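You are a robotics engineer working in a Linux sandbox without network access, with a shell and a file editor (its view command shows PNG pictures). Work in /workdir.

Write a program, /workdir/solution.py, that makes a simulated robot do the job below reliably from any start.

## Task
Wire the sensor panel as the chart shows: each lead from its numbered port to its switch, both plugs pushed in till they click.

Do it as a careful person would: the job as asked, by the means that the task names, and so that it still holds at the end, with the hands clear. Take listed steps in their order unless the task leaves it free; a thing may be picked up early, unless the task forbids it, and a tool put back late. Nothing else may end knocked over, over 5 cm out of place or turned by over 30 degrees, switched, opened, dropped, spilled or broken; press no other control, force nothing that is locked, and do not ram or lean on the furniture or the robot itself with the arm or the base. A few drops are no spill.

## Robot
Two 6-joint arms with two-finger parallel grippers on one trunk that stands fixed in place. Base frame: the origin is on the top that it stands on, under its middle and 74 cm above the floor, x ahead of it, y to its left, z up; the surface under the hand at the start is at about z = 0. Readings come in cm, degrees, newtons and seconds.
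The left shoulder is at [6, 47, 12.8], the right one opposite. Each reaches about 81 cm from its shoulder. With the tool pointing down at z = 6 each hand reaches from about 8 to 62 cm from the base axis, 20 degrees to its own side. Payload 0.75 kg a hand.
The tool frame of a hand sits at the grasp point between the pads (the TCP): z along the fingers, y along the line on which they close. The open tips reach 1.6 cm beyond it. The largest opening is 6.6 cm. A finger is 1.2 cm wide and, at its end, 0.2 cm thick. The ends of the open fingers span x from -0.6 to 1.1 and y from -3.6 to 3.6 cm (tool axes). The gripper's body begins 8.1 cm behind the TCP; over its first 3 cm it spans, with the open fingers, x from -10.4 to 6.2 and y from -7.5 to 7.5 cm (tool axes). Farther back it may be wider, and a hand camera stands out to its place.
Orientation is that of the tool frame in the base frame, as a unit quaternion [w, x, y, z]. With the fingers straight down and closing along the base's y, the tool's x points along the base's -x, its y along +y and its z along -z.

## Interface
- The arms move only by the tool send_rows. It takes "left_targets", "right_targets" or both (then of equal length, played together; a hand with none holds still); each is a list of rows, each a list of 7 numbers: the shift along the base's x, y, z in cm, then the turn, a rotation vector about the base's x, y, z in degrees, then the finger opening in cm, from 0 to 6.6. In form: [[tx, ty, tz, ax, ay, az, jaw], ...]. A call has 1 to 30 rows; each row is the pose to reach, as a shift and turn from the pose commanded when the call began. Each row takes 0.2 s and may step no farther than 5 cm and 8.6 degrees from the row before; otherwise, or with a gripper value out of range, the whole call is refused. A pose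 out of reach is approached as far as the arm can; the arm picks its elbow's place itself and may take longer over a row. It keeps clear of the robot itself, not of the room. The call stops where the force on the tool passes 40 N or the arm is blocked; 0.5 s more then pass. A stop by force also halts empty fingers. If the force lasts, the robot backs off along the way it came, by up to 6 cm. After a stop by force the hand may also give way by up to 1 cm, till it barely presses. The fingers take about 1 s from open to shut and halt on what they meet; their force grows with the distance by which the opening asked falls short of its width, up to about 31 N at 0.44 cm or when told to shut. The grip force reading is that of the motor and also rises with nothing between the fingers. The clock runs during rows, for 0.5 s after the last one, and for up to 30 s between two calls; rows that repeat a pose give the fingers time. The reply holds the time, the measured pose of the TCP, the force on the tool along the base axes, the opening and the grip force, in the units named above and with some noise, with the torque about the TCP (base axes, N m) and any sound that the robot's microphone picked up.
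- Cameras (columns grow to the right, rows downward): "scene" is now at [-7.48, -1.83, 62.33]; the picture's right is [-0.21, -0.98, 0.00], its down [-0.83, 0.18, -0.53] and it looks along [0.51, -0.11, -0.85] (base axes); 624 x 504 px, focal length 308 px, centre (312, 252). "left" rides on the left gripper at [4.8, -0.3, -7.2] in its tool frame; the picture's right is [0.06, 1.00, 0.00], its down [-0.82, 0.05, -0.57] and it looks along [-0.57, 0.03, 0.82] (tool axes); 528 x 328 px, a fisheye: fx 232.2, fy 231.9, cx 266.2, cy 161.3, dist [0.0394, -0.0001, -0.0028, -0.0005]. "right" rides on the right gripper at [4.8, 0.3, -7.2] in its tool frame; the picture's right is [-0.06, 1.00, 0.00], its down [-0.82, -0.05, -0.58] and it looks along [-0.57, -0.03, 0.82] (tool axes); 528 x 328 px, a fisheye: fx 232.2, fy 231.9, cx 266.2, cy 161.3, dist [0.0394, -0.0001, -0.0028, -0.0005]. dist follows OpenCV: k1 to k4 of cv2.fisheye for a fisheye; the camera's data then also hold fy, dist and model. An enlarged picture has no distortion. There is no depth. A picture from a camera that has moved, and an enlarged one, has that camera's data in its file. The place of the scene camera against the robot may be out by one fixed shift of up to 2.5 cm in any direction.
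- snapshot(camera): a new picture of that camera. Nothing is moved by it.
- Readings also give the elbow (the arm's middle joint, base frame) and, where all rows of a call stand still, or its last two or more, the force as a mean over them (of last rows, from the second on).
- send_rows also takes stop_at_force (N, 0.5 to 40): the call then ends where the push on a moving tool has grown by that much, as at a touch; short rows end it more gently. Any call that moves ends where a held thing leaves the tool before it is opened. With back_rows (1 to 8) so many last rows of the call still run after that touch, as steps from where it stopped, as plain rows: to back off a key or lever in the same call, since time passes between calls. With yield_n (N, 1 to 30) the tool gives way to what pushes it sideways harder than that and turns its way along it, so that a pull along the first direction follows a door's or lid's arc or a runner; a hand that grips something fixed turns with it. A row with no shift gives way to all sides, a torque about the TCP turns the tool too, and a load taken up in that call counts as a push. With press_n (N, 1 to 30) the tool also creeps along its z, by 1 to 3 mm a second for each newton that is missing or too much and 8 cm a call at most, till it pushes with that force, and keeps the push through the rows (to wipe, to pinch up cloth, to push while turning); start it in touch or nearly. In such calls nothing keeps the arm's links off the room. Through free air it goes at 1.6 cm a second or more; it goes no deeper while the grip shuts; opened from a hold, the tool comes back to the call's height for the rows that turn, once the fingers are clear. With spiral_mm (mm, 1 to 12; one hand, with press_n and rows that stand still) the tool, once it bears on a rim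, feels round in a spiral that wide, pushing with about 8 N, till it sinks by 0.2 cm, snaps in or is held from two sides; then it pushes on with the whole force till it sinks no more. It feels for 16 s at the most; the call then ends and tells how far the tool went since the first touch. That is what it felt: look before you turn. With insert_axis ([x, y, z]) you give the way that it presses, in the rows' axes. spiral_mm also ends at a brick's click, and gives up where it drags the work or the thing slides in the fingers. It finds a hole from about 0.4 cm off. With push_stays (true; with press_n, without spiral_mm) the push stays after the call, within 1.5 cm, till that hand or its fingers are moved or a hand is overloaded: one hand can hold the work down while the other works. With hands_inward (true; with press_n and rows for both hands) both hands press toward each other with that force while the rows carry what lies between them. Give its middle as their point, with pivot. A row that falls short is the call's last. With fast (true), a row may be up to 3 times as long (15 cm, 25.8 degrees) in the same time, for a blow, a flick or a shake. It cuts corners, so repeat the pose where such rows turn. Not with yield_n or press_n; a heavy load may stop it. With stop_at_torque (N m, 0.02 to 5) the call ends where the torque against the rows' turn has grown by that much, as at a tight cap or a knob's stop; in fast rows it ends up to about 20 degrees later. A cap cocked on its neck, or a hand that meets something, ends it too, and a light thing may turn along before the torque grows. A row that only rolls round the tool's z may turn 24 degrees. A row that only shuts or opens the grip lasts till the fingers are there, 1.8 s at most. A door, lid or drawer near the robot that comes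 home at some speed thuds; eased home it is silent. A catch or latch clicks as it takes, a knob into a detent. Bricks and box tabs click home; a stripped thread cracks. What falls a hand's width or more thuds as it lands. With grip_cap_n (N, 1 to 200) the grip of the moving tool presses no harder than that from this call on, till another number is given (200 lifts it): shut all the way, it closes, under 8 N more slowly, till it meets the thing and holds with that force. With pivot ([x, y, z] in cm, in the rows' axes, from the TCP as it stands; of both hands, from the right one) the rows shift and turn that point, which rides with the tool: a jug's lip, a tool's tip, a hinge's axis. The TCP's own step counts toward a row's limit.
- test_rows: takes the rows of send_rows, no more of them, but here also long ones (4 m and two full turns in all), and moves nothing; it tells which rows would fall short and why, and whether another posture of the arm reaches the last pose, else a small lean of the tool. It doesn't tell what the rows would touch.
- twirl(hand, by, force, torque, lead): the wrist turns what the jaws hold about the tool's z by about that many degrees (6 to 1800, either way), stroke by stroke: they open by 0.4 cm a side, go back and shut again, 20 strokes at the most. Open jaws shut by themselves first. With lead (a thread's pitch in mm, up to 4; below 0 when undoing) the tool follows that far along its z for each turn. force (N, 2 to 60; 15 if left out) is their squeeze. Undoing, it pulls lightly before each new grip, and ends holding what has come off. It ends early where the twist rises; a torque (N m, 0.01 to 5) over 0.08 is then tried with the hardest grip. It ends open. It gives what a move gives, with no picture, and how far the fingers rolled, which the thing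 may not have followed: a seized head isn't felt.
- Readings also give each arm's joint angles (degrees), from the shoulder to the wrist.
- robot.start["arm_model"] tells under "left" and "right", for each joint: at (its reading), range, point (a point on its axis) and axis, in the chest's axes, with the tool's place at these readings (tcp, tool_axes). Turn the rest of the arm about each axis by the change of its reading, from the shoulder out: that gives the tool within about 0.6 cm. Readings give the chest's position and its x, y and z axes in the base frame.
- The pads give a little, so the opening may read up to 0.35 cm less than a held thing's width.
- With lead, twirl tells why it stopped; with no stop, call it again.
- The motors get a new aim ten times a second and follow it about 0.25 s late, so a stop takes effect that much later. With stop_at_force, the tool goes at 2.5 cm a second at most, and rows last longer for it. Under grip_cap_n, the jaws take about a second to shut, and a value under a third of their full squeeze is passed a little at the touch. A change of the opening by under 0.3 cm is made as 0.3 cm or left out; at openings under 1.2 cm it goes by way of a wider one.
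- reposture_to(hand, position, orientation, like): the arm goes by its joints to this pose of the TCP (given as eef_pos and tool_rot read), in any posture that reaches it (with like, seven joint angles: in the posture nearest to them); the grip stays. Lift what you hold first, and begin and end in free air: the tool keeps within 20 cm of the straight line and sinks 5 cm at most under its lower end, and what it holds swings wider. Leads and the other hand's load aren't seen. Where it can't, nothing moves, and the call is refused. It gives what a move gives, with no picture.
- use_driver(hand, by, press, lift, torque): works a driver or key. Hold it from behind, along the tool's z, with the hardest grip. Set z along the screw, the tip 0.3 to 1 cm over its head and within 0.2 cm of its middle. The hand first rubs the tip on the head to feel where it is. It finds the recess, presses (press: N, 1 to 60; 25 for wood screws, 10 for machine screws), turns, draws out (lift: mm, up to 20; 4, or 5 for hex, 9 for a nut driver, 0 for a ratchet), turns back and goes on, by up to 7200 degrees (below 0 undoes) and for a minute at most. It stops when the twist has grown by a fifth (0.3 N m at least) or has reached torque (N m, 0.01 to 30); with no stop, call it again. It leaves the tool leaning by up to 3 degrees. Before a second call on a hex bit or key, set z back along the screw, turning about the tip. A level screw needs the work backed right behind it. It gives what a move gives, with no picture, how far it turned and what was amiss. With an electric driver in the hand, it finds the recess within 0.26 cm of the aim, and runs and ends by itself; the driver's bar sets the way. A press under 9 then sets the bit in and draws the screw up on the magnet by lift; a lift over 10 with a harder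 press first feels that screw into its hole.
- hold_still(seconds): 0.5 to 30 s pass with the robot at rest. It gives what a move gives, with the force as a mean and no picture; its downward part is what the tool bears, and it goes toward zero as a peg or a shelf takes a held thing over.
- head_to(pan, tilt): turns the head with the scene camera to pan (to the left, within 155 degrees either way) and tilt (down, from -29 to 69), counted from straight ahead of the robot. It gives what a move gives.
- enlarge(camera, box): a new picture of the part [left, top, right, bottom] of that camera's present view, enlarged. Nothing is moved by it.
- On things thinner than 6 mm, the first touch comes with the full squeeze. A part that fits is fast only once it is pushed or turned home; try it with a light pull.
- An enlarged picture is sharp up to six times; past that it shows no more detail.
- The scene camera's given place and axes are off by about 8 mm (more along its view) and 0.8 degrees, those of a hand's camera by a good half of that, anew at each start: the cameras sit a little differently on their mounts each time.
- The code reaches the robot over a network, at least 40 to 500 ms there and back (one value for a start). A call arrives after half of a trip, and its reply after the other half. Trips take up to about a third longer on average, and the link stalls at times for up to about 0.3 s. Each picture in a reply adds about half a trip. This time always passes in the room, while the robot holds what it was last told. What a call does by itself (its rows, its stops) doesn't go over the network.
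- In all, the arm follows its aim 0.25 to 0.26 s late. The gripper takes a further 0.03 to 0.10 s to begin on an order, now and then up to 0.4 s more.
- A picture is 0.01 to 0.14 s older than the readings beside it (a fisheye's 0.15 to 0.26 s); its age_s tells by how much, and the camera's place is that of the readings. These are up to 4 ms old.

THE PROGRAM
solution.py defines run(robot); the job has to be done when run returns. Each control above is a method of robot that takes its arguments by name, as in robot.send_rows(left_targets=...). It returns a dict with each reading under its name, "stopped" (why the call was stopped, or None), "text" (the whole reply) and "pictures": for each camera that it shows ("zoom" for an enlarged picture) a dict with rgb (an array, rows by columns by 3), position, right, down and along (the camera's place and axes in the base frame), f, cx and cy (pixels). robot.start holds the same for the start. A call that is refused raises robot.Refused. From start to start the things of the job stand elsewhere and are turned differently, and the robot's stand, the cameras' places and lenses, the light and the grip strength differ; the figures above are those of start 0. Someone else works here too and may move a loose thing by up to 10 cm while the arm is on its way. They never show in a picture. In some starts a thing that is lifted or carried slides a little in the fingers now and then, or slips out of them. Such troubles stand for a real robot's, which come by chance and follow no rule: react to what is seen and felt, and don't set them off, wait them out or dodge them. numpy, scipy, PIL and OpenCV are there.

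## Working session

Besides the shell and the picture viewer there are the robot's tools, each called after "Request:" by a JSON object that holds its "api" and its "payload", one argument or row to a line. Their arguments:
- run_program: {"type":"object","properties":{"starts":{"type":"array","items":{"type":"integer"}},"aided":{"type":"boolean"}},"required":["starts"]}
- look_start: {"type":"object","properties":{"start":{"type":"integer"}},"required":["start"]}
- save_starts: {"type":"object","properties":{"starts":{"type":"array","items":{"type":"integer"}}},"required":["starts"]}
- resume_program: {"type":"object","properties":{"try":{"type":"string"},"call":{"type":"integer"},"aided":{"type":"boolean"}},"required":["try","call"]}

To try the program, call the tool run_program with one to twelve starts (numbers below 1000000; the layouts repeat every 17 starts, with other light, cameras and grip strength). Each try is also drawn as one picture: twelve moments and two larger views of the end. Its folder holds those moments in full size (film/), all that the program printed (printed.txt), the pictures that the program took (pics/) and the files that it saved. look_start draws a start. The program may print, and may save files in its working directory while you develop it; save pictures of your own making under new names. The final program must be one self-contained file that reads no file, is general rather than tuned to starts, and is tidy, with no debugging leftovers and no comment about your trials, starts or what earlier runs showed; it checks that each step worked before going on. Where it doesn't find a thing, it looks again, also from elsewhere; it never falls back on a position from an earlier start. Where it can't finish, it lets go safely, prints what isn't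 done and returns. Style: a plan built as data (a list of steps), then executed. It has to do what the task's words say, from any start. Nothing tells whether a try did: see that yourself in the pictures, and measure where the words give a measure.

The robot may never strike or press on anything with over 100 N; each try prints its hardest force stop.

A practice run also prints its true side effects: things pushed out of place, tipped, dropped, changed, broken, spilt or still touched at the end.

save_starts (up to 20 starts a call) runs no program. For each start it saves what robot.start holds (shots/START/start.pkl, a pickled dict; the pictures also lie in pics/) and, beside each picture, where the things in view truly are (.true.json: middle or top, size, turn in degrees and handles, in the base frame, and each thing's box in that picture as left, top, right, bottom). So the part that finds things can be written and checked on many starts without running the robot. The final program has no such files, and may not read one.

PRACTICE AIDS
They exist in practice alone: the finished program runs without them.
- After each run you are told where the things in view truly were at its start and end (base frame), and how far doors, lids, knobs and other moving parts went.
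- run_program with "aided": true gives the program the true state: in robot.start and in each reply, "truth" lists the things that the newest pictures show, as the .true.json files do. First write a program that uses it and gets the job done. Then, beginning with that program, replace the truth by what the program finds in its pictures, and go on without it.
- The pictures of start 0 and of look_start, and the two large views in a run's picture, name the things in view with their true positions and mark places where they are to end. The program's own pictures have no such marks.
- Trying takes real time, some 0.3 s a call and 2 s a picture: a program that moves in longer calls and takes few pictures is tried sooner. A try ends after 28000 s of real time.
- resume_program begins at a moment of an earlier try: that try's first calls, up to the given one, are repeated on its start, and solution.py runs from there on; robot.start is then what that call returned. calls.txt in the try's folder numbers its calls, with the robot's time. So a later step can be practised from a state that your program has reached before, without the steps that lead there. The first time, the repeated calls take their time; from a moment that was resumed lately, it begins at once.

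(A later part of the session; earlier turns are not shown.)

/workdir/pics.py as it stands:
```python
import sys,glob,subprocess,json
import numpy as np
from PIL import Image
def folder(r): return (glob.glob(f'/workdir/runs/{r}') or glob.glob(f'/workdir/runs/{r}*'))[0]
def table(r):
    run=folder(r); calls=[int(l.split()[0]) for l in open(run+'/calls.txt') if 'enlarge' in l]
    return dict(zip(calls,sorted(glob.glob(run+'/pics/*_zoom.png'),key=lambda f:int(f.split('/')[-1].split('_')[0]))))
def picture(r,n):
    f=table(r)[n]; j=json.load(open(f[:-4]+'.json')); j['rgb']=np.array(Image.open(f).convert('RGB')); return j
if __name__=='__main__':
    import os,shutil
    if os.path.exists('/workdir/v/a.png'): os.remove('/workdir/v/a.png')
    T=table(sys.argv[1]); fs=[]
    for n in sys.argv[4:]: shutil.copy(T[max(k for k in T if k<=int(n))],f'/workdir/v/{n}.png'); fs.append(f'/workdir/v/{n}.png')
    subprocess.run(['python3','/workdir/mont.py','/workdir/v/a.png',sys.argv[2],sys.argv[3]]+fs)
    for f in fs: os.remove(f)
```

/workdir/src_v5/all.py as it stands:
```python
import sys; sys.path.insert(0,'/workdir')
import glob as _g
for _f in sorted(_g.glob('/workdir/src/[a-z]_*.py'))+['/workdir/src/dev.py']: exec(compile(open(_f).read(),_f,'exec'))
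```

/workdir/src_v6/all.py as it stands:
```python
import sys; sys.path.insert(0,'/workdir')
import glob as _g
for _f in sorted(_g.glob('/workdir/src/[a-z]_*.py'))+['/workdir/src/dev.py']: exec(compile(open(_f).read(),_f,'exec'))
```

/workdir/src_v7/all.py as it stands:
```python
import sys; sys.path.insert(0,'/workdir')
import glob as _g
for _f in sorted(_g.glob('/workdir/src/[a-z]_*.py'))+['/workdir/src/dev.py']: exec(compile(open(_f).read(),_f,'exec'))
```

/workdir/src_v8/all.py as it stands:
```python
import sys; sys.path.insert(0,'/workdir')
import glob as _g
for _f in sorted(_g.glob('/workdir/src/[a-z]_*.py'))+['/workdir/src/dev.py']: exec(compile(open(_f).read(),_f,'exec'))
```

```bash
cd /workdir && cat src/b_arm.py; cat src/e_grasp.py
```

```text
# ---------------------------------------------------------------- the arm and what is in its way

SHOULDERS = {"left": np.array([6.0, 47.0, 12.8]), "right": np.array([6.0, -47.0, 12.8])}
UPPER_ARM, FOREARM, HAND, KINK, WIDE = 30.594, 30.0, 19.97, 11.31, 6.6
LIMITS = np.array([[-170, -98, 46, -120, 15, -165], [170, 66, 168, 120, 120, 165]])


def forward(side, q):
    swing = about(2, q[0])
    forearm = swing @ about(1, q[1] + q[2])
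    R = forearm @ about(2, q[3]) @ about(1, q[4]) @ about(2, q[5])
    elbow = SHOULDERS[side] + UPPER_ARM * (swing @ about(1, q[1] + KINK))[:, 2]
    return elbow + FOREARM * forearm[:, 2] + HAND * R[:, 2], R


def arm_joints(side, wrist):
    """The first three joints for a place of the wrist; straight toward it where it is too far."""
    w = wrist - SHOULDERS[side]
    d = np.clip(length(w), 5, UPPER_ARM + FOREARM - 1e-3)
    upper, fore = np.degrees(np.arccos([(d * d + UPPER_ARM ** 2 - FOREARM ** 2) / (2 * d * UPPER_ARM),
                                        (d * d + FOREARM ** 2 - UPPER_ARM ** 2) / (2 * d * FOREARM)]))
    return np.array([heading_of(w), 90 - pitch_of(unit(w)) - upper - KINK, upper + fore + KINK])


def inverse(side, p, R):
    q = arm_joints(side, p - HAND * R[:, 2])
    M = (about(2, q[0]) @ about(1, q[1] + q[2])).T @ R
    return np.r_[q, np.degrees([np.arctan2(M[1, 2], M[0, 2]), np.arccos(M[2, 2]), np.arctan2(M[2, 1], -M[2, 0])])]


def leeway(q):
    """How far the joints are from their nearest limit."""
    return min((q - LIMITS[0]).min(), (LIMITS[1] - q).min())


def cramp(side, p, R):
    """How much too close the wrist comes to its own shoulder's axis to work with ease."""
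    return max(22 - length((p - HAND * R[:, 2] - SHOULDERS[side])[:2]), 0)


def joint_torques(side, q, point, force):
    """What the joints must give, in N m, to push with a force at a point of the tool's frame."""
    def place(joints):
        p, R = forward(side, joints)
        return p + R @ point

    return np.array([(place(q + k) - place(q)) @ force for k in 0.01 * np.eye(6)]) / np.radians(0.01) / 100


def block(low, high):
    """Points at most 2 cm apart that fill a box."""
    return list(product(*(np.linspace(a, b, int((b - a) / 2) + 2) for a, b in zip(low, high))))


GRIPPER_BODY = np.array(block([-2.3, -7.6, -10.6], [2.8, 7.6, -8]) + block([-11, -2.4, -14.5], [-4, 2.4, -9.5])
                        + block([3.8, -1.2, -9.7], [6.2, 1.2, -7]) + block([-3, -3, -23], [3, 3, -11]))
FINGER = np.array([(x, y, z)
                   for z, y, xs in [(1.6, 0.2, (-0.22, 0.8)), (0.6, 0.55, (-0.4, 0.95)), (-0.4, 1.0, (-0.6, 1.1)),
                                    (-2, 1.7, (-1.1, 1.5)), (-4, 2.55, (-1.8, 1.9)), (-6, 2.7, (-2.4, 2.4))] for x in xs])
POSTS = ([((0, 0), 5.0, 4.0), ((0, 0), 3.0, 70.0)]
         + [(s[:2], r, h) for s in SHOULDERS.values() for r, h in ((11.3, 15.0), (7.5, 22.0))])


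def gripper_points(p, R, opening):
    """Points of the gripper's body, of its fingers and of the gap between them."""
    finger = FINGER + [0, opening / 2, 0]
    return p + np.vstack([GRIPPER_BODY, *(finger * [1, side, 1] for side in (-1, -0.35, 0.35, 1))]) @ R.T


class Panel:
    """The row of sockets from left to right, what is plugged in, and the room that all of it takes."""

    def __init__(self, sockets, normal, labels):
        self.sockets, self.normal, self.labels = sockets, normal, labels
        self.left = across(normal)[0]
        self.plugged = {}

    def local(self, points):
        """Depth behind the face, place to the left of the first socket, and height."""
        return (points - self.sockets[0] * [1, 1, 0]) @ np.array([self.normal, self.left, UP]).T

    def gap(self, points):
        return -self.local(points)[..., 0]

    def seated(self, socket):
        """The pose of a plug that is home in a socket."""
        return Plug(self.sockets[socket] - COLLAR * self.normal, self.normal)

    def hides(self, camera, points):
        """Whether the panel's boxes stand between the camera and these points."""
        eye, far = self.local(camera), self.local(points)
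        crossing = eye + (far - eye) * (eye[0] / (eye[0] - far[:, :1]))
        end = self.local(self.sockets[-1])[1]
        return (far[:, 0] > 0) & (crossing[:, 2] > 0.9) & (crossing[:, 1] < 3.4) & (crossing[:, 1] > end - 3.4)

    def clearance(self, points):
        """The least distance from these points to the panel, its chart, its plugs and the robot's posts."""
        places = self.local(self.sockets)[:, 1]
        boxes = [([0, places[-1] - 2.7, 2.2], [5, 2.7, 10.7]), ([1, places[-1] - 2, 2.2], [5, 2, 12.7]),
                 ([3.5, places[-1] - 6.5, 0], [5, 6.5, 13.5]), ([6, places[-1] - 8, 0], [60, 4, 40])]
        boxes += [([-4.6, places[k] - 0.6, 4.2], [0, places[k] + 0.6, 5.6]) for k in self.plugged]
        low, high = np.moveaxis(np.array(boxes), 1, 0)
        local = self.local(points)[:, None]
        outside = np.linalg.norm(np.maximum(np.maximum(low - local, local - high), 0), axis=-1).min()
        return min([outside] + [np.maximum(np.linalg.norm(points[:, :2] - centre, axis=1) - radius, points[:, 2] - top).min()
                                for centre, radius, top in POSTS])


BOWS = np.array([[0, 0, 0], [-4, 0, 3], [0, 0, 7], [-8, 0, 6], [6, 0, 4], [-6, 0, 0], [-12, 0, 12], [10, 0, 10], [0, 0, 18],
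                 [0, 7, 5], [0, -7, 5], [-12, 0, 0]])


def route(side, start, end, panel):
    """Joint rows through free air: the wrist goes straight or in a bow, and turns evenly, early or late."""
    def room(q):
        p, R = forward(side, q)
        return -9 if p[2] < lowest or leeway(q) < least else panel.clearance(gripper_points(p, R, WIDE)) if panel else 9

    poses = forward(side, start), forward(side, end)
    a, b = (p - HAND * R[:, 2] for p, R in poses)
    lowest, least = min(8, *(p[2] - 1 for p, _ in poses)), min(-6, leeway(start) - 2, leeway(end) - 2)
    count = int(max(length(b - a) / 2.8, np.abs(end - start).max() / 6, 2))
    for wanted, pace, bow in product((2, 0.5), (0, 0.3, -0.3), BOWS):
        wanted = min(wanted, room(start) - 0.3, room(end) - 0.3)
        path = [np.r_[arm_joints(side, a + t * (b - a) + np.sin(np.pi * t) * bow),
                      start[3:] + (t + pace * np.sin(np.pi * t)) * (end - start)[3:]]
                for t in np.arange(1, count + 1) / count]
        if all(room(q) > wanted for q in path[:-1]):
            return path
    raise Trouble("no free way for the arm")
# ---------------------------------------------------------------- choosing poses

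LEAN, TRAVEL_HEIGHT, HANG_HEIGHT, BITE = 28, 12.0, 53.0, 0.85
CORD, LEAD_SPAN, HANGING = 0.35, 44.0, 16.0  # A lead's radius, its reach, and how much of it hangs from a socket.
SPRING = 6.0  # How far a bent cord may push its plug on when that is let go.
DETOUR, FAIR = 9.0, 6.5  # Costs: of passing a lead to the other hand, and of the worst grasp that is tried without a tug.


@dataclass
class Grasp:
    """A way to take a plug or a cord: the tool is turned from its heading by skew, leans along it and rolls about it."""
    hand: Hand
    skew: float
    lean: float
    roll: float
    plug: Plug = None
    radius: float = RADIUS
    cost: float = 0.0

    def opening(self, narrow=False):
        """The opening with which the fingers come down; in a socket a plug has close neighbours."""
        skew, play = np.radians(abs(self.skew)), 0.7 if narrow or self.plug.origin[2] > 3 else 1.3
        return 2 * self.radius / np.cos(skew) + 1.3 * np.tan(skew) + play

    def pose(self, plug, along=GRIP):
        """The pose at which the pads close on the plug with the fingertips down on the top."""
        R = tool(heading_of(plug.axis) + self.skew, self.lean + np.clip(pitch_of(plug.axis), -28, 10), self.roll)
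        lowest = (box_corners([-0.52, -0.85, 1.6], [0.5, 0.85, 1.6]) @ R[2]).min()
        return plug.at(along) - R @ [0.3, 0, (lowest + BITE) / R[2, 2]], R


def awkwardness(skew, lean, roll):
    return (skew / 16) ** 2 + ((lean - LEAN) / 10) ** 2 + (roll / 9) ** 2


WAYS = sorted([*product((0, -10, 10, -20, 20, -32, 32, -45, 45), (LEAN, 22, 35, 12, 42, 0), (0, -8, 8, -15, 15)),
               *product((-20, 20, -32, 32), (35, 42), (-22, 22)), *product((0, -20, 20), (-12, -24), (0,))],
              key=lambda way: awkwardness(*way))


def lifted(panel, p, height):
    """A place at this height over p, drawn back if the panel is close."""
    return np.r_[p[:2], height] - np.clip(9 - panel.gap(p), 0, 3) * panel.normal


def approach(panel, p, R, distance):
    """A place on the way down to a grasp; close to the panel the hand comes aslant."""
    return p + distance * unit(UP - R[2, 1] * R[:, 1]) - np.clip(4.5 - panel.gap(p), 0, max(distance - 1.8, 0)) * panel.normal


def grasp_room(panel, p, R, opening):
    """The least room that the gripper has at a grasp and on its way down to it."""
    stages = [(0, opening)] + [(1.8, opening), (2.8, max(opening, 4.0))] * int(panel.gap(p) < 7)
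    return min(panel.clearance(gripper_points(approach(panel, p, R, distance), R, jaw)) for distance, jaw in stages)


def pose_cost(panel, side, p, R, opening, shift=0.0):
    """What speaks against working at this pose; infinite where the arm can't get there or the gripper has no room."""
    q = inverse(side, p, R)
    behind_mast = p[0] < 13 and p[1] * np.sign(SHOULDERS[side][1]) < -7
    if leeway(q) < 1 or behind_mast:
        return np.inf
    above = inverse(side, lifted(panel, p - shift, TRAVEL_HEIGHT) + shift, R)
    room = grasp_room(panel, p - shift, R, opening)
    if leeway(above) < -3 or abs(above[5] - q[5]) > 90 or room < 0.5:
        return np.inf
    return 3 * max(2.2 - room, 0) ** 2 + (max(8 - leeway(q), 0) / 5) ** 2 + max(2 - p[0], 0)


def grasps(panel, hand, plug, shift=0.0, radius=RADIUS):
    """The grasps of a lying plug or piece of cord by this hand, the least awkward first."""
    found = []
    for way in WAYS:
        found.sort(key=lambda grasp: grasp.cost)
        while found and found[0].cost <= awkwardness(*way):
            yield found.pop(0)
        grasp = Grasp(hand, *way, plug, radius)
        grasp.cost = awkwardness(*way) + pose_cost(panel, hand.side, *grasp.pose(plug), grasp.opening(), shift)
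        if grasp.cost < np.inf:
            found.append(grasp)
    yield from sorted(found, key=lambda grasp: grasp.cost)


def square_cost(panel, hand, plug):
    """What speaks against taking a plug squarely, even if it comes to lie a little turned."""
    return sum(pose_cost(panel, hand.side, *Grasp(hand, skew, LEAN, 0).pose(plug), 3.0) for skew in (0, -15, 15))


def grasp_cost(panel, hand, plug):
    """What speaks against taking a plug that may come to lie about here, by the best of a few grasps."""
    ways = [Grasp(hand, *way) for way in WAYS[:30:3]]
    costs = sorted(awkwardness(way.skew, way.lean, way.roll) + pose_cost(panel, hand.side, *way.pose(plug), 3.0)
                   for way in ways)
    return np.minimum(costs[:4], 15).mean() + max(26 - length((plug.origin - SHOULDERS[hand.side])[:2]), 0)


def pose_for(held, target, roll=0.0):
    """The tool's pose that brings a held plug to the target."""
    R = tool(heading_of(target.axis), LEAN)
    R = turn(roll * target.axis) @ aligning(R @ held.axis, target.axis) @ R
    return target.origin - R @ held.origin, R


def usual_hold(grasp, along=GRIP):
    """How a plug lies in the hand once the pads have closed on it and squared it."""
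    plug = Plug(np.zeros(3), level(0))
    p, R = Grasp(grasp.hand, 0, grasp.lean, grasp.roll).pose(plug, along)
    return Plug(-p @ R, plug.axis @ R)


def well_held(held):
    """Whether a plug sits in the fingers so that it can be pushed, and the socket seen past it."""
    grip = held.at((0.3 - held.origin[0]) / min(held.axis[0], -0.1))
    return (17 < pitch_of(held.axis) < 39 and abs(held.axis[1]) < 0.15
            and grip[2] < 1.6 and -2.3 < (grip - held.origin) @ held.axis < -0.2)


def best_entry(panel, hand, socket, held=None):
    """Cost and roll of the best way for this hand to push a plug into a socket."""
    held = held or usual_hold(Grasp(hand, 0, LEAN, 0))
    ways = []
    for roll in (0, -8, 8, -16, 16, -24, 24):
        p, R = pose_for(held, panel.seated(socket), roll)
        room = panel.clearance(gripper_points(p, R, 2.0))
        reach = min(leeway(inverse(hand.side, p + step, R))
                    for step in (0 * UP, (TRAVEL_HEIGHT - p[2]) * UP - 7 * panel.normal))
        cost = (roll / 10) ** 2 + (max(10 - reach, 0) / 4) ** 2 + 3 * max(1 - room, 0) ** 2
        ways.append((cost if reach > 1 and room > 0.3 else np.inf, roll))
    return min(ways)


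def crowding(litter, plug):
    """What speaks against taking or laying a plug here, for the other leads that lie close."""
    points = plug.at(np.array([-3.0, -2, -1, 0, 1]))[:, :2]
    distance = np.linalg.norm(points[:, None] - litter, axis=-1).min(1, initial=9)
    return float(np.sum([0.4, 1, 1, 1, 0.4] * np.clip(2.4 - distance, 0, None) ** 2) / 2)


def best_hold(view, colour, plug, grasp):
    """The place along the plug and the opening at which the fingers keep best clear of other leads."""
    others = view.other_colours(colour)
    forward_, left = level(heading_of(plug.axis) + grasp.skew), level(heading_of(plug.axis) + grasp.skew + 90)
    ways = []
    for along, narrow in product((GRIP, GRIP + 0.5, GRIP - 0.5), (False, True)):
        reach = grasp.opening(narrow) / 2 + 0.4
        a, b = np.meshgrid(np.linspace(-1, 0.7, 10), np.r_[np.arange(0.75, reach, 0.1), -np.arange(0.75, reach, 0.1)])
        points = plug.at(along) + a[..., None] * forward_ + b[..., None] * left - 0.3 * UP
        area = sample(others, view.pixel(points)).sum() * 0.019
        ways.append((area + 0.08 * abs(along - GRIP) + 0.06 * narrow, along, grasp.opening(narrow)))
    note("   hold", np.array(min(ways)))
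    return min(ways)[1:]


def cheapest(ways, work_out):
    """The best of ways given as (cost, *details), as (cost, result); work_out(*details) adds a cost and a result."""
    best = np.inf, None
    for cost, *details in sorted(ways, key=lambda way: way[0]):
        if cost >= best[0]:
            break
        further, result = work_out(*details)
        if cost + further < best[0]:
            best = cost + further, result
    return best


def in_the_way(litter, start, goal, room=1.3):
    """Whether any of these points lies close to the straight way along the top from start to goal."""
    way, points = (goal - start)[:2], litter - start[:2]
    nearest = np.outer(np.clip(points @ way / (way @ way + 1e-9), 0, 1), way)
    return bool(np.any(np.linalg.norm(points - nearest, axis=1) < room))


def lying(middle, heading):
    """A plug that lies level with its middle over this place."""
    return Plug(np.r_[middle[:2], RADIUS] - GRIP * level(heading), level(heading))


def trace(points, start):
    """How far along a cord each of its points lies from the given place; it may be hidden for a short way, or by the mast."""
    apart, by_mast = cdist(points, points), np.linalg.norm(points, axis=1) < 8
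    part = connected_components(apart < 1.3)[1]
    bridged = ((apart < 6) | (by_mast[:, None] & by_mast)) & (part[:, None] != part)
    steps = np.where(apart < 1.3, apart, 1.5 * apart * bridged)
    return dijkstra(steps, indices=np.argmin(np.linalg.norm(points - start[:2], axis=1)))


def cord_at(points, arc, place):
    """The piece of a traced cord at a place along it, as a plug that points on along the cord; None where it is hidden."""
    behind, here, ahead = (points[np.abs(arc - place - k) < 0.8] for k in (-1.5, 0, 1.5))
    if any(len(part) < 2 or length(np.ptp(part, axis=0)) > 3 for part in (behind, here, ahead)):
        return None
    return lying(here.mean(0), heading_of(ahead.mean(0) - behind.mean(0)))


def cord_points(view, colour, allowed):
    """Where a colour covers the top, specks aside, as points on a grid."""
    labels = ndimage.label(view.mask(colour, 0.09), np.ones((3, 3)))[0]
    points = view.hit(np.argwhere((labels > 0) & (np.bincount(labels.ravel())[labels] > 15))[:, ::-1], 0.4 * UP)
    return np.unique(np.round(points[allowed(points), :2] / 0.4), axis=0) * 0.4


def find_cord(view, colour, piece, reach):
    """A piece of cord, shifted sideways to where a hand's camera sees it."""
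    mask = view.mask(colour) & (view.hsv[..., 2] > 0.25 * (colour in WOODY))
    points = view.hit(np.argwhere(depth_in(mask) > 0.1 * view.scale(piece.at(GRIP)))[:, ::-1], RADIUS * UP) - piece.at(GRIP)
    left = across(piece.axis)[0]
    aside = points[np.abs(points @ piece.axis) < 1] @ left
    if not np.any(np.abs(aside) < reach):
        raise Trouble(f"the {colour} cord isn't where it was")
    nearest = aside[np.argmin(np.abs(aside))]
    return Plug(piece.origin + aside[np.abs(aside - nearest) < 1].mean() * left, piece.axis)
```

```bash
cd /workdir && cat dev/surveys.py | head -60; cat sm.sh lg.sh; python3 dev/surveys.py 049_start1012 0 12
```

```text
# montage of the head camera's survey pictures: surveys.py RUN from to [cols]
import sys,json,cv2,numpy as np
sys.path.insert(0,'/workdir')
exec(open('/workdir/src/all.py').read())
import pics
r=sys.argv[1]; T=pics.table(r); J={n:json.load(open(f[:-4]+'.json')) for n,f in T.items()}
times={int(l.split()[0]):float(l.split()[1]) for l in open(pics.folder(r)+'/calls.txt')}
wide=[n for n,j in J.items() if j['position'][2]>45 and j['f']<900 and int(sys.argv[2])<=n<=int(sys.argv[3])]
pairs=[(a,a+1) for a in wide if a+1 in wide and a-1 not in wide]
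X,Y=np.meshgrid(np.arange(50,-16,-0.25),np.arange(52,-52,-0.25),indexing='ij'); P=np.stack([X,Y,0*X+0.5],-1); ims=[]
for a,b in pairs:
    im=np.zeros(P.shape,np.float32)
    for n,half in ((a,Y>=0),(b,Y<0)):
        v=View(pics.picture(r,n)); uv=v.pixel(P); ok=half&v.inside(uv); im[ok]=sample(v.rgb,uv)[ok]
    im=np.ascontiguousarray(im[...,::-1]).astype(np.uint8); cv2.putText(im,f'{a} {times[a]:.0f}s',(3,14),0,0.5,(255,0,255),2); ims.append(im)
c=int(sys.argv[4]) if len(sys.argv)>4 else 4
ims+=[0*ims[0]]*(-len(ims)%c)
cv2.imwrite('/workdir/v/a.png',np.vstack([np.hstack(ims[i:i+c]) for i in range(0,len(ims),c)])); print(pairs)
#!/bin/bash
# one-line summaries: sm.sh RUNPREFIX
for d in /workdir/runs/$1*; do echo "--- $(basename $d) picks $(grep -c '\] pick' $d/log.txt) tugs $(grep -c '\] tug' $d/log.txt) lays $(grep -c '\] lay' $d/log.txt) $(grep -o 'end t.*' $d/log.txt)"
grep -E '!!|heard: [^s]|Traceback|seat .*\{[0-9]' $d/log.txt | cut -c1-${w:-150}; done
#!/bin/bash
# compact log: lg.sh RUN [from] [to] ; full=1 for all
f=$(ls -d /workdir/runs/$1*)/log.txt
if [ -n "$full" ]; then pat='joints allow a turn about the tool.s z of: [^h]*$'; else pat='joints allow a turn about the tool.s z of: [^h]*$|   place|hold |  down|False$|  held|  ring|likeness|heard: snap|   seen|calibrate'; fi
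awk -F'[][]' -v a=${2:-0} -v b=${3:-99999} '$2>=a && $2<=b' $f | grep -Ev "$pat" | cut -c1-${w:-170}Traceback (most recent call last):
  File "/workdir/dev/surveys.py", line 17, in <module>
    ims+=[0*ims[0]]*(-len(ims)%c)
            ~~~^^^
IndexError: list index out of range
```

```bash
cd /workdir && cat dev/offline.py; cat build.py; ls dev runs | head -80
```

```text
exec(open('/workdir/src/all.py').read())
import pics,pickle,re,glob
class FakeRobot:
    class Refused(Exception): pass
    def __init__(s): s.start=pickle.load(open(sorted(glob.glob('/workdir/shots/*/start.pkl'))[0],'rb'))
def offline(run, n, plugged, gaze=0):
    """Job after the survey whose zooms are the first two after call n."""
    log=open(pics.folder(run)+'/log.txt').read()
    m=re.search(r"wiring (\{.*\}) \[(.*)\] (\S+)",log); wiring=eval(m[1]); first=np.array(m[2].split(),float); normal=level(float(m[3]))
    shift=np.array(re.search(r"scene shift \[(.*?)\]",log)[1].split(),float)
    job=Job(FakeRobot()); job.wiring=wiring
    ys=np.array([0,8,16.5,19.9,23.3,30.1,33.5,42,49.5,57])
    job.panel=Panel(first+shift-np.outer(ys,across(normal)[0]),normal,None); job.panel.plugged=dict(plugged)
    T=pics.table(run); ks=[k for k in sorted(T) if k>n][:2]
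    views=[View(pics.picture(run,k),shift) for k in ks]
    job.park=lambda:None; job.turn_head=lambda g:None; job.first_gaze=0; job.zoom=lambda a,b:views.pop(0); job.can_reach=lambda g:True; job.check_seating=lambda measure:None
    job.survey(1)
    return job
BGR=dict(orange=(0,128,255),yellow=(0,200,200),green=(0,160,0),blue=(255,80,0),purple=(200,0,160))
def topmap(job,marks=()):
    im=np.full((330,620,3),255,np.uint8); P=lambda p:(int(310-6*p[1]),int(320-6*p[0]))
    for g in range(-50,51,10):
        cv2.line(im,P((0,g)),P((50,g)),(225,)*3); cv2.line(im,P((g,-50)),P((g,50)),(225,)*3)
    for c,pts in job.cords.items():
        for p in pts: cv2.circle(im,P(p),1,BGR[c],-1)
    for s in job.panel.sockets: cv2.circle(im,P(s),3,(0,0,0),1)
    for m in marks: cv2.drawMarker(im,P(m),(0,0,0),cv2.MARKER_TILTED_CROSS,8)
    return im
from PIL import Image
def first_pic(r,s):
    run=pics.folder(r); j=json.load(open(f'{run}/pics/000_{s}.json')); j['rgb']=np.array(Image.open(f'{run}/pics/000_{s}.png').convert('RGB')); return j
def true_panel(r):
    log=open(pics.folder(r)+'/log.txt').read(); T=pics.table(r); g=View(first_pic(r,'scene')).gains()
    m=re.search(r"\[(\d+)\] wiring (\{.*\}) \[(.*)\] (\S+)",log); n=int(m[1]); f0=np.array(m[3].split(),float)
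    vs=[View(pics.picture(r,k),0,g) for k in (n-2,n-1)]
    found,normal=find_sockets(vs,f0+[0,-25,2]); shift=np.array(re.search(r"scene shift \[(.*?)\]",log)[1].split(),float)
    return Panel(np.array([c for c,_ in found])+shift,normal,None),shift,g
import glob,sys,re,py_compile,ast
src='\n\n'.join(open(f).read().rstrip('\n')+'\n' for f in sorted(glob.glob('/workdir/src/[a-z]_*.py')))
if 'final' in sys.argv:
    src=''.join(l for l in src.splitlines(True) if not l.lstrip().startswith('note('))
    src=src.replace('except Trouble as trouble:\n                break','except Trouble:\n                break')
else:
    for f in sys.argv[1:]: src+='\n'+open(f).read()
    src+=open('/workdir/src/hooks.py').read()
open('/workdir/solution.py','w').write(src); py_compile.compile('/workdir/solution.py',doraise=True)
dev:
all.py
arm2.py
base.py
cal.py
e1.py
e2.py
e3.py
e4.py
e5.py
e6.py
e7.py
e8.py
ed.py
ends.py
kin.py
offline.py
surveys.py
swing.py
t_c.py
t_col.py
t_cov.py
t_cov2.py
t_f.py
t_f2.py
t_g.py
t_j.py
t_k.py
t_lab.py
t_land.py
t_lay.py
t_letgo.py
t_light.py
t_m.py
t_p.py
t_p2.py
t_p3.py
t_p4.py
t_pl.py
t_plan.py
t_r.py
t_rt.py
t_rt2.py
t_s.py
t_s2.py
t_seat.py
t_self.py
t_top.py
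t_v.py
t_x.py
t_z.py
tugstat.py
vis.py
x1.py
x2.py
x3.py
x4.py

runs:
002_start0
003_start0
004_start0
005_start0
006_start0
006_start2
006_start6
007_start0
007_start6
008_start0
009_start0
009_start28
009_start6
010_start0
011_start0
012_start0
013_start0
013_start1
013_start2
013_start3
013_start4
```

```bash
cd /workdir && python3 dev/surveys.py 049_start1012 0 520
```

```text
[(31, 32), (71, 72), (114, 115), (159, 160), (196, 197), (200, 201), (244, 245), (282, 283), (325, 326), (338, 339), (374, 375), (417, 418), (422, 423), (427, 428), (434, 435), (439, 440), (444, 445), (451, 452), (456, 457), (463, 464), (468, 469), (473, 474), (480, 481), (485, 486), (490, 491), (497, 498), (502, 503), (509, 510), (514, 515), (519, 520)]
```

View /workdir/v/a.png

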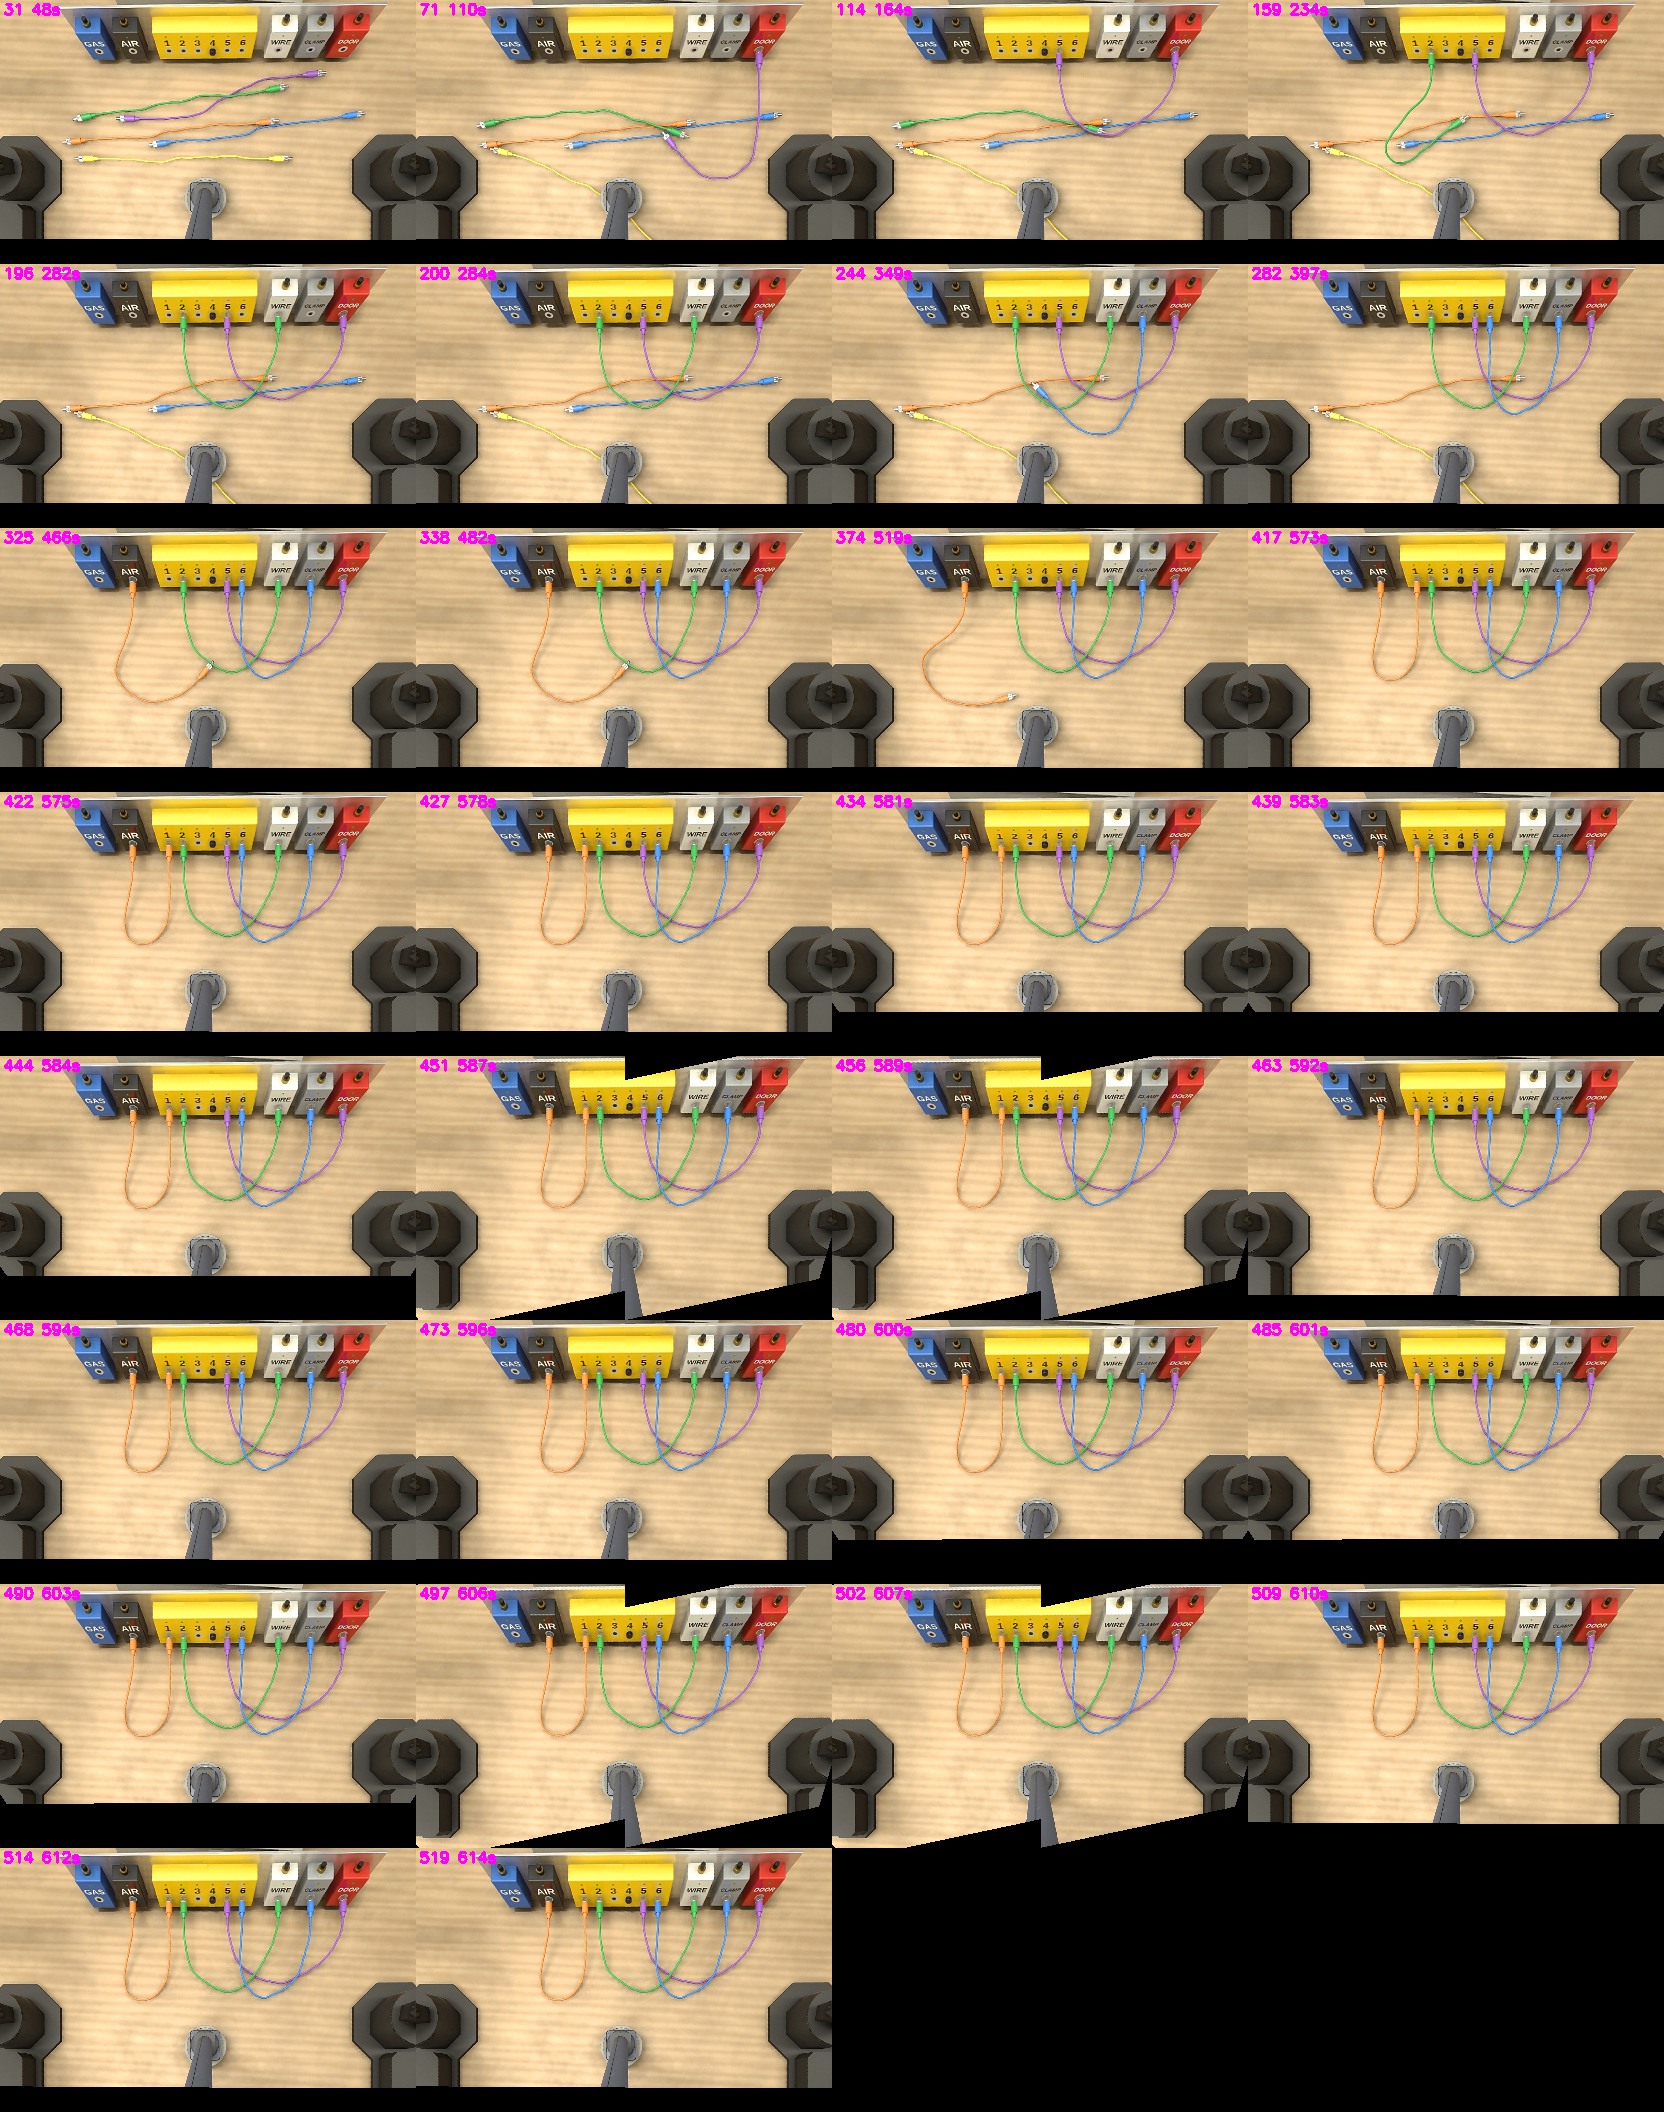

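```bash
cd /workdir && for r in 048_start1000 048_start1002 048_start1011 049_start1016; do echo "=== $r"; cat runs/$r/printed.txt | head -20; grep -n -iE 'stop|block' runs/$r/calls.txt | cut -c1-220 | head; done; head -5 runs/048_start1000/calls.txt; ls runs/048_start1000
```

```text
=== 048_start1000
plug_in: stopped in row 7 (right hand): the held thing left the tool; the commanded pose is now the measured one
plug_in: another lead lies across the blue plug
plug_in: the fingers didn't close on the blue plug alone
plug_in: the fingers didn't close on the blue plug alone
plug_in: the fingers didn't close on the blue plug alone
plug_in: stopped in row 5 (right hand): the force on the tool passed its limit at 56 N (the readings are from after the stop); the commanded pose is now the measured one
plug_in: stopped in row 5 (right hand): the force on the tool passed its limit at 43 N (the readings are from after the stop); the commanded pose is now the measured one
plug_in: stopped in row 5 (right hand): the force on the tool passed its limit at 41 N (the readings are from after the stop); the commanded pose is now the measured one
plug_in: another lead came up with the blue plug
All leads are plugged in as the chart shows.
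=== 048_start1002
plug_in: the purple plug isn't where it was
plug_in: stopped in row 4 (right hand): the force on the tool passed its limit at 40 N (the readings are from after the stop); the commanded pose is now the measured one
plug_in: another lead lies across the purple plug
plug_in: the purple plug has moved
plug_in: another lead lies across the yellow plug
All leads are plugged in as the chart shows.
=== 048_start1011
plug_in: stopped in row 4 (left hand): the held thing left the tool; the commanded pose is now the measured one
plug_in: another lead came up with the green plug
plug_in: stopped in row 3 (right hand): the force on the tool passed its limit at 46 N (the readings are from after the stop); the commanded pose is now the measured one
let_go: stopped in row 6 (right hand): the force on the tool passed its limit at 40 N (the readings are from after the stop); the commanded pose is now the measured one
let_go: stopped in row 3 (right hand): the force on the tool passed its limit at 40 N (the readings are from after the stop); the commanded pose is now the measured one
The purple plug isn't home in its socket.
plug_in: stopped in row 5 (right hand): the held thing left the tool; the commanded pose is now the measured one
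The purple plug isn't home in its socket.
All leads are plugged in as the chart shows.
=== 049_start1016
plug_in: the fingers missed the green cord
plug_in: the green plug isn't where it was
plug_in: stopped in row 7 (left hand): the arm was blocked; the commanded pose is now the measured one
let_go: the left arm fell short
let_go: the left arm fell short
let_go: the left arm fell short
let_go: the left arm fell short
plug_in: the left arm fell short
let_go: the left arm fell short
let_go: the left arm fell short
let_go: the left arm fell short
let_go: the left arm fell short
The green plug has come out of its socket.
plug_in: the blue plug has moved
plug_in: another lead lies across the blue plug
plug_in: another lead lies across the blue plug
plug_in: the blue plug didn't click in
plug_in: the blue plug has moved
plug_in: the blue plug has moved
plug_in: the blue plug has moved
1 3.0 s send_rows
2 3.1 s enlarge
3 5.5 s send_rows
4 5.5 s enlarge
5 8.0 s send_rows
calls.txt
film
film.png
pics
printed.txt
solution.py
```

```bash
cd /workdir && cat src/d_hand.py; cat src/hooks.py
```

```text
# ---------------------------------------------------------------- one hand

BAND = np.array([0.5, 1.8, 1.1, 0.5, 0.6, 0.5])  # How far each joint's aim can move before friction lets it follow.
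STIFFNESS = np.array([1.1, 2.5, 4.1, 0.45, 1.25, 0.18])  # N m for each degree that a joint lags.
MOST_SAG = np.array([2, 3, 3, 6, 4, 6])


class Hand:
    """An arm with soft joints: each rests at its aim, less its sag and the slack of its friction."""

    def __init__(self, robot, side):
        self.robot, self.side, self.clicks = robot, side, 0
        self.read(robot.start)
        self.aim, self.jaw = self.joints, min(self.width, WIDE)
        self.sag, self.slack, self.way = np.zeros(6), np.zeros(6), np.ones(6)
        self.lens = robot.start["pictures"][side]
        view = View(self.lens)
        self.mount, self.camera_axes = (view.position - self.p) @ self.R, self.R.T @ view.axes
        self.gains = view.gains()
        self.camera_shift = np.zeros(3)
        self.panel_shift = np.zeros(3)

    def read(self, reply):
        self.p = np.array(reply[f"{self.side}_eef_pos"], float)
        self.R = Rotation.from_quat(np.roll(reply[f"{self.side}_tool_rot"], -1)).as_matrix()
        self.width, self.force = reply[f"{self.side}_gripper_width"], reply[f"{self.side}_force"]
        self.joints, self.flipped = inverse(self.side, self.p, self.R), reply[f"{self.side}_joint angles"][5] < 0
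        self.clicks += len(re.findall("^heard.*snap", reply["text"], re.M))

    def targets(self, aims):
        """Joint aims as the argument of a call; the turn is counted on past half a circle."""
        origin, turned = forward(self.side, self.aim)
        rows, spin = [], np.zeros(3)
        for q in aims:
            p, R = forward(self.side, q)
            short = turn_vector(R @ turned.T)
            spin = short if short @ spin > -90 ** 2 else short - 360 * unit(short)
            rows.append(np.r_[p - origin, spin, self.jaw].tolist())
        return {f"{self.side}_targets": rows}

    def can_follow(self, path):
        aims = [q + self.sag for q in path[::-(len(path) // 30 + 1)][::-1]]
        return "fall short" not in self.robot.test_rows(**self.targets(aims))["text"]

    def play(self, aims, jaw=None):
        """Send joint aims as rows; a stop is raised as Trouble."""
        self.jaw = self.jaw if jaw is None else jaw
        rows = []
        for last, q in zip([self.aim, *aims], aims):
            (a, Ra), (b, Rb) = forward(self.side, last), forward(self.side, q)
            parts = int(max(length(b - a) / 4.2, length(turn_vector(Rb @ Ra.T)) / 7.5)) + 1
            rows += list(np.linspace(last, q, parts + 1)[1:])
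        while rows:
            count = 30 if all(length(row[3:6]) < 170 for row in self.targets(rows[:30])[f"{self.side}_targets"]) else 22
            part, rows = rows[:count], rows[count:]
            reply = self.robot.send_rows(**self.targets(part))
            for q in part:
                self.slack, self.aim = np.clip(self.slack + q - self.aim, -BAND / 2, BAND / 2), q
            self.read(reply)
            if reply["stopped"] or "out of reach" in reply["text"]:
                self.aim, self.slack = self.joints, np.zeros(6)
                raise Trouble(reply["stopped"] or f"the {self.side} arm fell short")

    def set_jaw(self, jaw):
        self.play([self.aim], jaw)

    def learn_sag(self, share=1.0):
        self.sag = np.clip(self.sag + share * (self.aim - self.slack - self.joints - self.sag), -MOST_SAG, MOST_SAG)

    def follow(self, path, jaw=None):
        """Go along joint rows through free air."""
        self.play([q + self.sag for q in path + path[-1:]], jaw)
        self.learn_sag()

    def sweep(self, path):
        """Go along joint rows with a gentle start and stop, so that what hangs from the hand swings little."""
        path = np.array([self.joints, *path])
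        places = (1 - np.cos(np.linspace(0, np.pi, 30)[1:])) / 2 * (len(path) - 1)
        self.follow(list(np.transpose([np.interp(places, range(len(path)), joint) for joint in path.T])))

    def glide(self, p, R, step=1.5, jaw=None):
        """Go straight to a pose."""
        count = int(length(p - self.p) / step) + 1
        spin = turn_vector(R @ self.R.T)
        path = [inverse(self.side, self.p + t * (p - self.p), turn(t * spin) @ self.R)
                for t in np.arange(1, count + 1) / count]
        if np.abs(np.diff([self.joints] + path, axis=0)).max() > 60 or min(q[4] for q in path) < min(5, self.joints[4] - 1):
            raise Trouble("the wrist would have to turn over")
        going = path[-1] - self.joints
        slack = np.where(np.abs(going) > 0.15, np.sign(going) * BAND / 2, self.slack)
        self.play([q + self.sag + slack for q in path + path[-1:]], jaw)

    def prepare(self, p, R, direction):
        """Have each joint settle from the side on which it will go on along this direction."""
        self.way = np.where(inverse(self.side, p + 0.3 * direction, R) > inverse(self.side, p, R), 1, -1)

    def place(self, p, R, jaw=None, share=0.5):
        """Come to rest exactly at a pose in free air, each joint from its prepared side."""
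        goal = inverse(self.side, p, R)
        aim = goal + self.sag + self.way * BAND / 2
        behind = aim - self.way * (BAND + 0.4) * ((goal - self.joints) * self.way < 0.3 + BAND / 2 - self.way * self.slack)
        count = int(np.abs(behind - self.aim).max() / 2.5) + 1
        self.play([*np.linspace(self.aim, behind, count + 1)[1:],
                   *(behind + t * (aim - behind) for t in (0, 0.45, 0.8, 1, 1))], jaw)
        self.learn_sag(share)
        note("   place", self.p - p, turn_vector(self.R @ R.T), "sag", self.sag)

    def unflip(self, p, R):
        """Go to a pose high in free air, and bring a wrist that has bent over backward round again."""
        orientation, like = np.roll(Rotation.from_matrix(R).as_quat(), 1), np.insert(inverse(self.side, p, R), 2, 0)
        self.read(self.robot.reposture_to(hand=self.side, position=p.tolist(),
                                          orientation=orientation.tolist(), like=like.tolist()))
        self.aim, self.sag, self.slack = self.joints, np.zeros(6), np.zeros(6)

    def relax(self):
        """Take the push out of the arm."""
        self.play(list(np.linspace(self.aim, self.joints + self.sag, 5)[1:]))

    def look(self, points, margin=12):
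        """An enlarged picture from the hand's camera that takes in these points."""
        local = ((np.reshape(points, (-1, 3)) - self.p) @ self.R - self.mount - self.camera_shift) @ self.camera_axes
        angle = np.arccos(unit(local)[:, 2])
        radius = angle * np.polyval([*self.lens["dist"][::-1], 1], angle ** 2)
        uv = unit(local[:, :2]) * radius[:, None] * self.lens["f"] + [self.lens["cx"], self.lens["cy"]]
        size = np.array(self.lens["rgb"].shape[1::-1])
        half = np.clip(np.ptp(uv, axis=0).max() / 2 + margin, 45, size.min() / 2 - 4)
        middle = np.clip((uv.min(0) + uv.max(0)) / 2, half, size - half)
        reply = self.robot.enlarge(camera=self.side, box=[int(b) for b in np.r_[middle - half, middle + half]])
        return View(reply["pictures"]["zoom"], self.R @ self.camera_shift, self.gains)

    def find_fingers(self):
        """The shift of the camera that the open fingers show, and how well they fit their picture."""
        view = self.look(self.p + box_corners([-0.6, -3.3, -0.4], [0.8, 3.3, 1.6]) @ self.R.T, 25)
        shift, score = fit_fingers(view, self.p, self.R, self.width)
        note("calibrate", self.side, shift, score)
        return self.camera_shift + shift, score

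    def touch_down(self, p, R):
        """Go to a pose just over the top, then on down till the fingertips rest on it, even as they shut."""
        def sink(depth):
            self.play([inverse(self.side, p - depth * UP, R) + self.sag + self.slack] * 2)
            note("   touch", depth, self.p[2] - p[2] + depth, self.force[2])
            return self.p[2] - p[2] + depth, self.force[2]

        self.glide(p, R, 0.5)
        least_lag, least_force = self.p[2] - p[2], self.force[2]
        for depth in np.arange(0.2, 2.1, 0.2):
            lag, force = sink(depth)
            if (lag > min(least_lag + 0.45, 0.8) or force > 22
                    or (lag > least_lag + 0.15 and force > min(least_force + 4, 11))):
                break
            least_lag, least_force = min(lag, least_lag), min(force, least_force)
        if force > 15:
            sink(depth - 0.2)
        elif abs(R[2, 1]) > 0.1:
            lift = max(self.width - 1.5, 0) / 2 * abs(R[2, 1])
            self.set_jaw(1.5)
            sink(depth + lift)

    def in_hand(self, plug):
        return Plug((plug.origin - self.p) @ self.R, plug.axis @ self.R, plug.score)

    def in_room(self, held):
        return Plug(self.p + self.R @ held.origin, self.R @ held.axis, held.score)

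# dev hooks
np.set_printoptions(precision=2, suppress=True, linewidth=250)
STATE = dict(n=0, t=0, truth=None)
def note(*a):
    with open('log.txt', 'a') as f: print(f"[{STATE['n']}]", *[round(float(x), 2) if isinstance(x, (float, np.floating)) else x for x in a], file=f)
class Spy:
    def __init__(s, robot): s.r = robot; s.start = robot.start; s.Refused = robot.Refused
    def __getattr__(s, k):
        f = getattr(s.r, k)
        def call(**kw):
            r = f(**kw); STATE['n'] += 1; STATE['t'] = r.get('t', STATE['t']); STATE['truth'] = r.get('truth') or STATE['truth']
            ex = [l for l in r['text'].split('\n') if 'joints allow' not in l and not l.startswith(('left_', 'right_', 't:', 'chest', 'head ', 'stops so far', 'every row'))]
            if k in ('send_rows', 'test_rows') and ex: note('   **', ex)
            return r
        return call
_run = run
def run(robot):
    import traceback
    try: _run(Spy(robot))
    except Exception: note(traceback.format_exc()); raise
    finally: note('end t', STATE['t'])
```

```bash
cd /workdir && python3 dev/surveys.py 048_start1000 0 2000 5 && cp v/a.png v/b.png && python3 dev/surveys.py 048_start1002 0 2000 5
```

```text
[(32, 33), (78, 79), (119, 120), (137, 138), (182, 183), (225, 226), (271, 272), (313, 314), (354, 355), (385, 386), (410, 411), (453, 454), (496, 497), (543, 544), (556, 557), (604, 605), (641, 642), (661, 662), (683, 684), (703, 704), (746, 747), (792, 793), (837, 838), (877, 878), (882, 883), (887, 888), (905, 906), (923, 924), (943, 944), (969, 970), (1014, 1015), (1057, 1058)]
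[(32, 33), (56, 57), (101, 102), (139, 140), (185, 186), (224, 225), (252, 253), (264, 265), (282, 283), (292, 293), (331, 332), (345, 346), (391, 392), (433, 434), (480, 481), (522, 523), (567, 568), (581, 582), (613, 614), (673, 674)]
```

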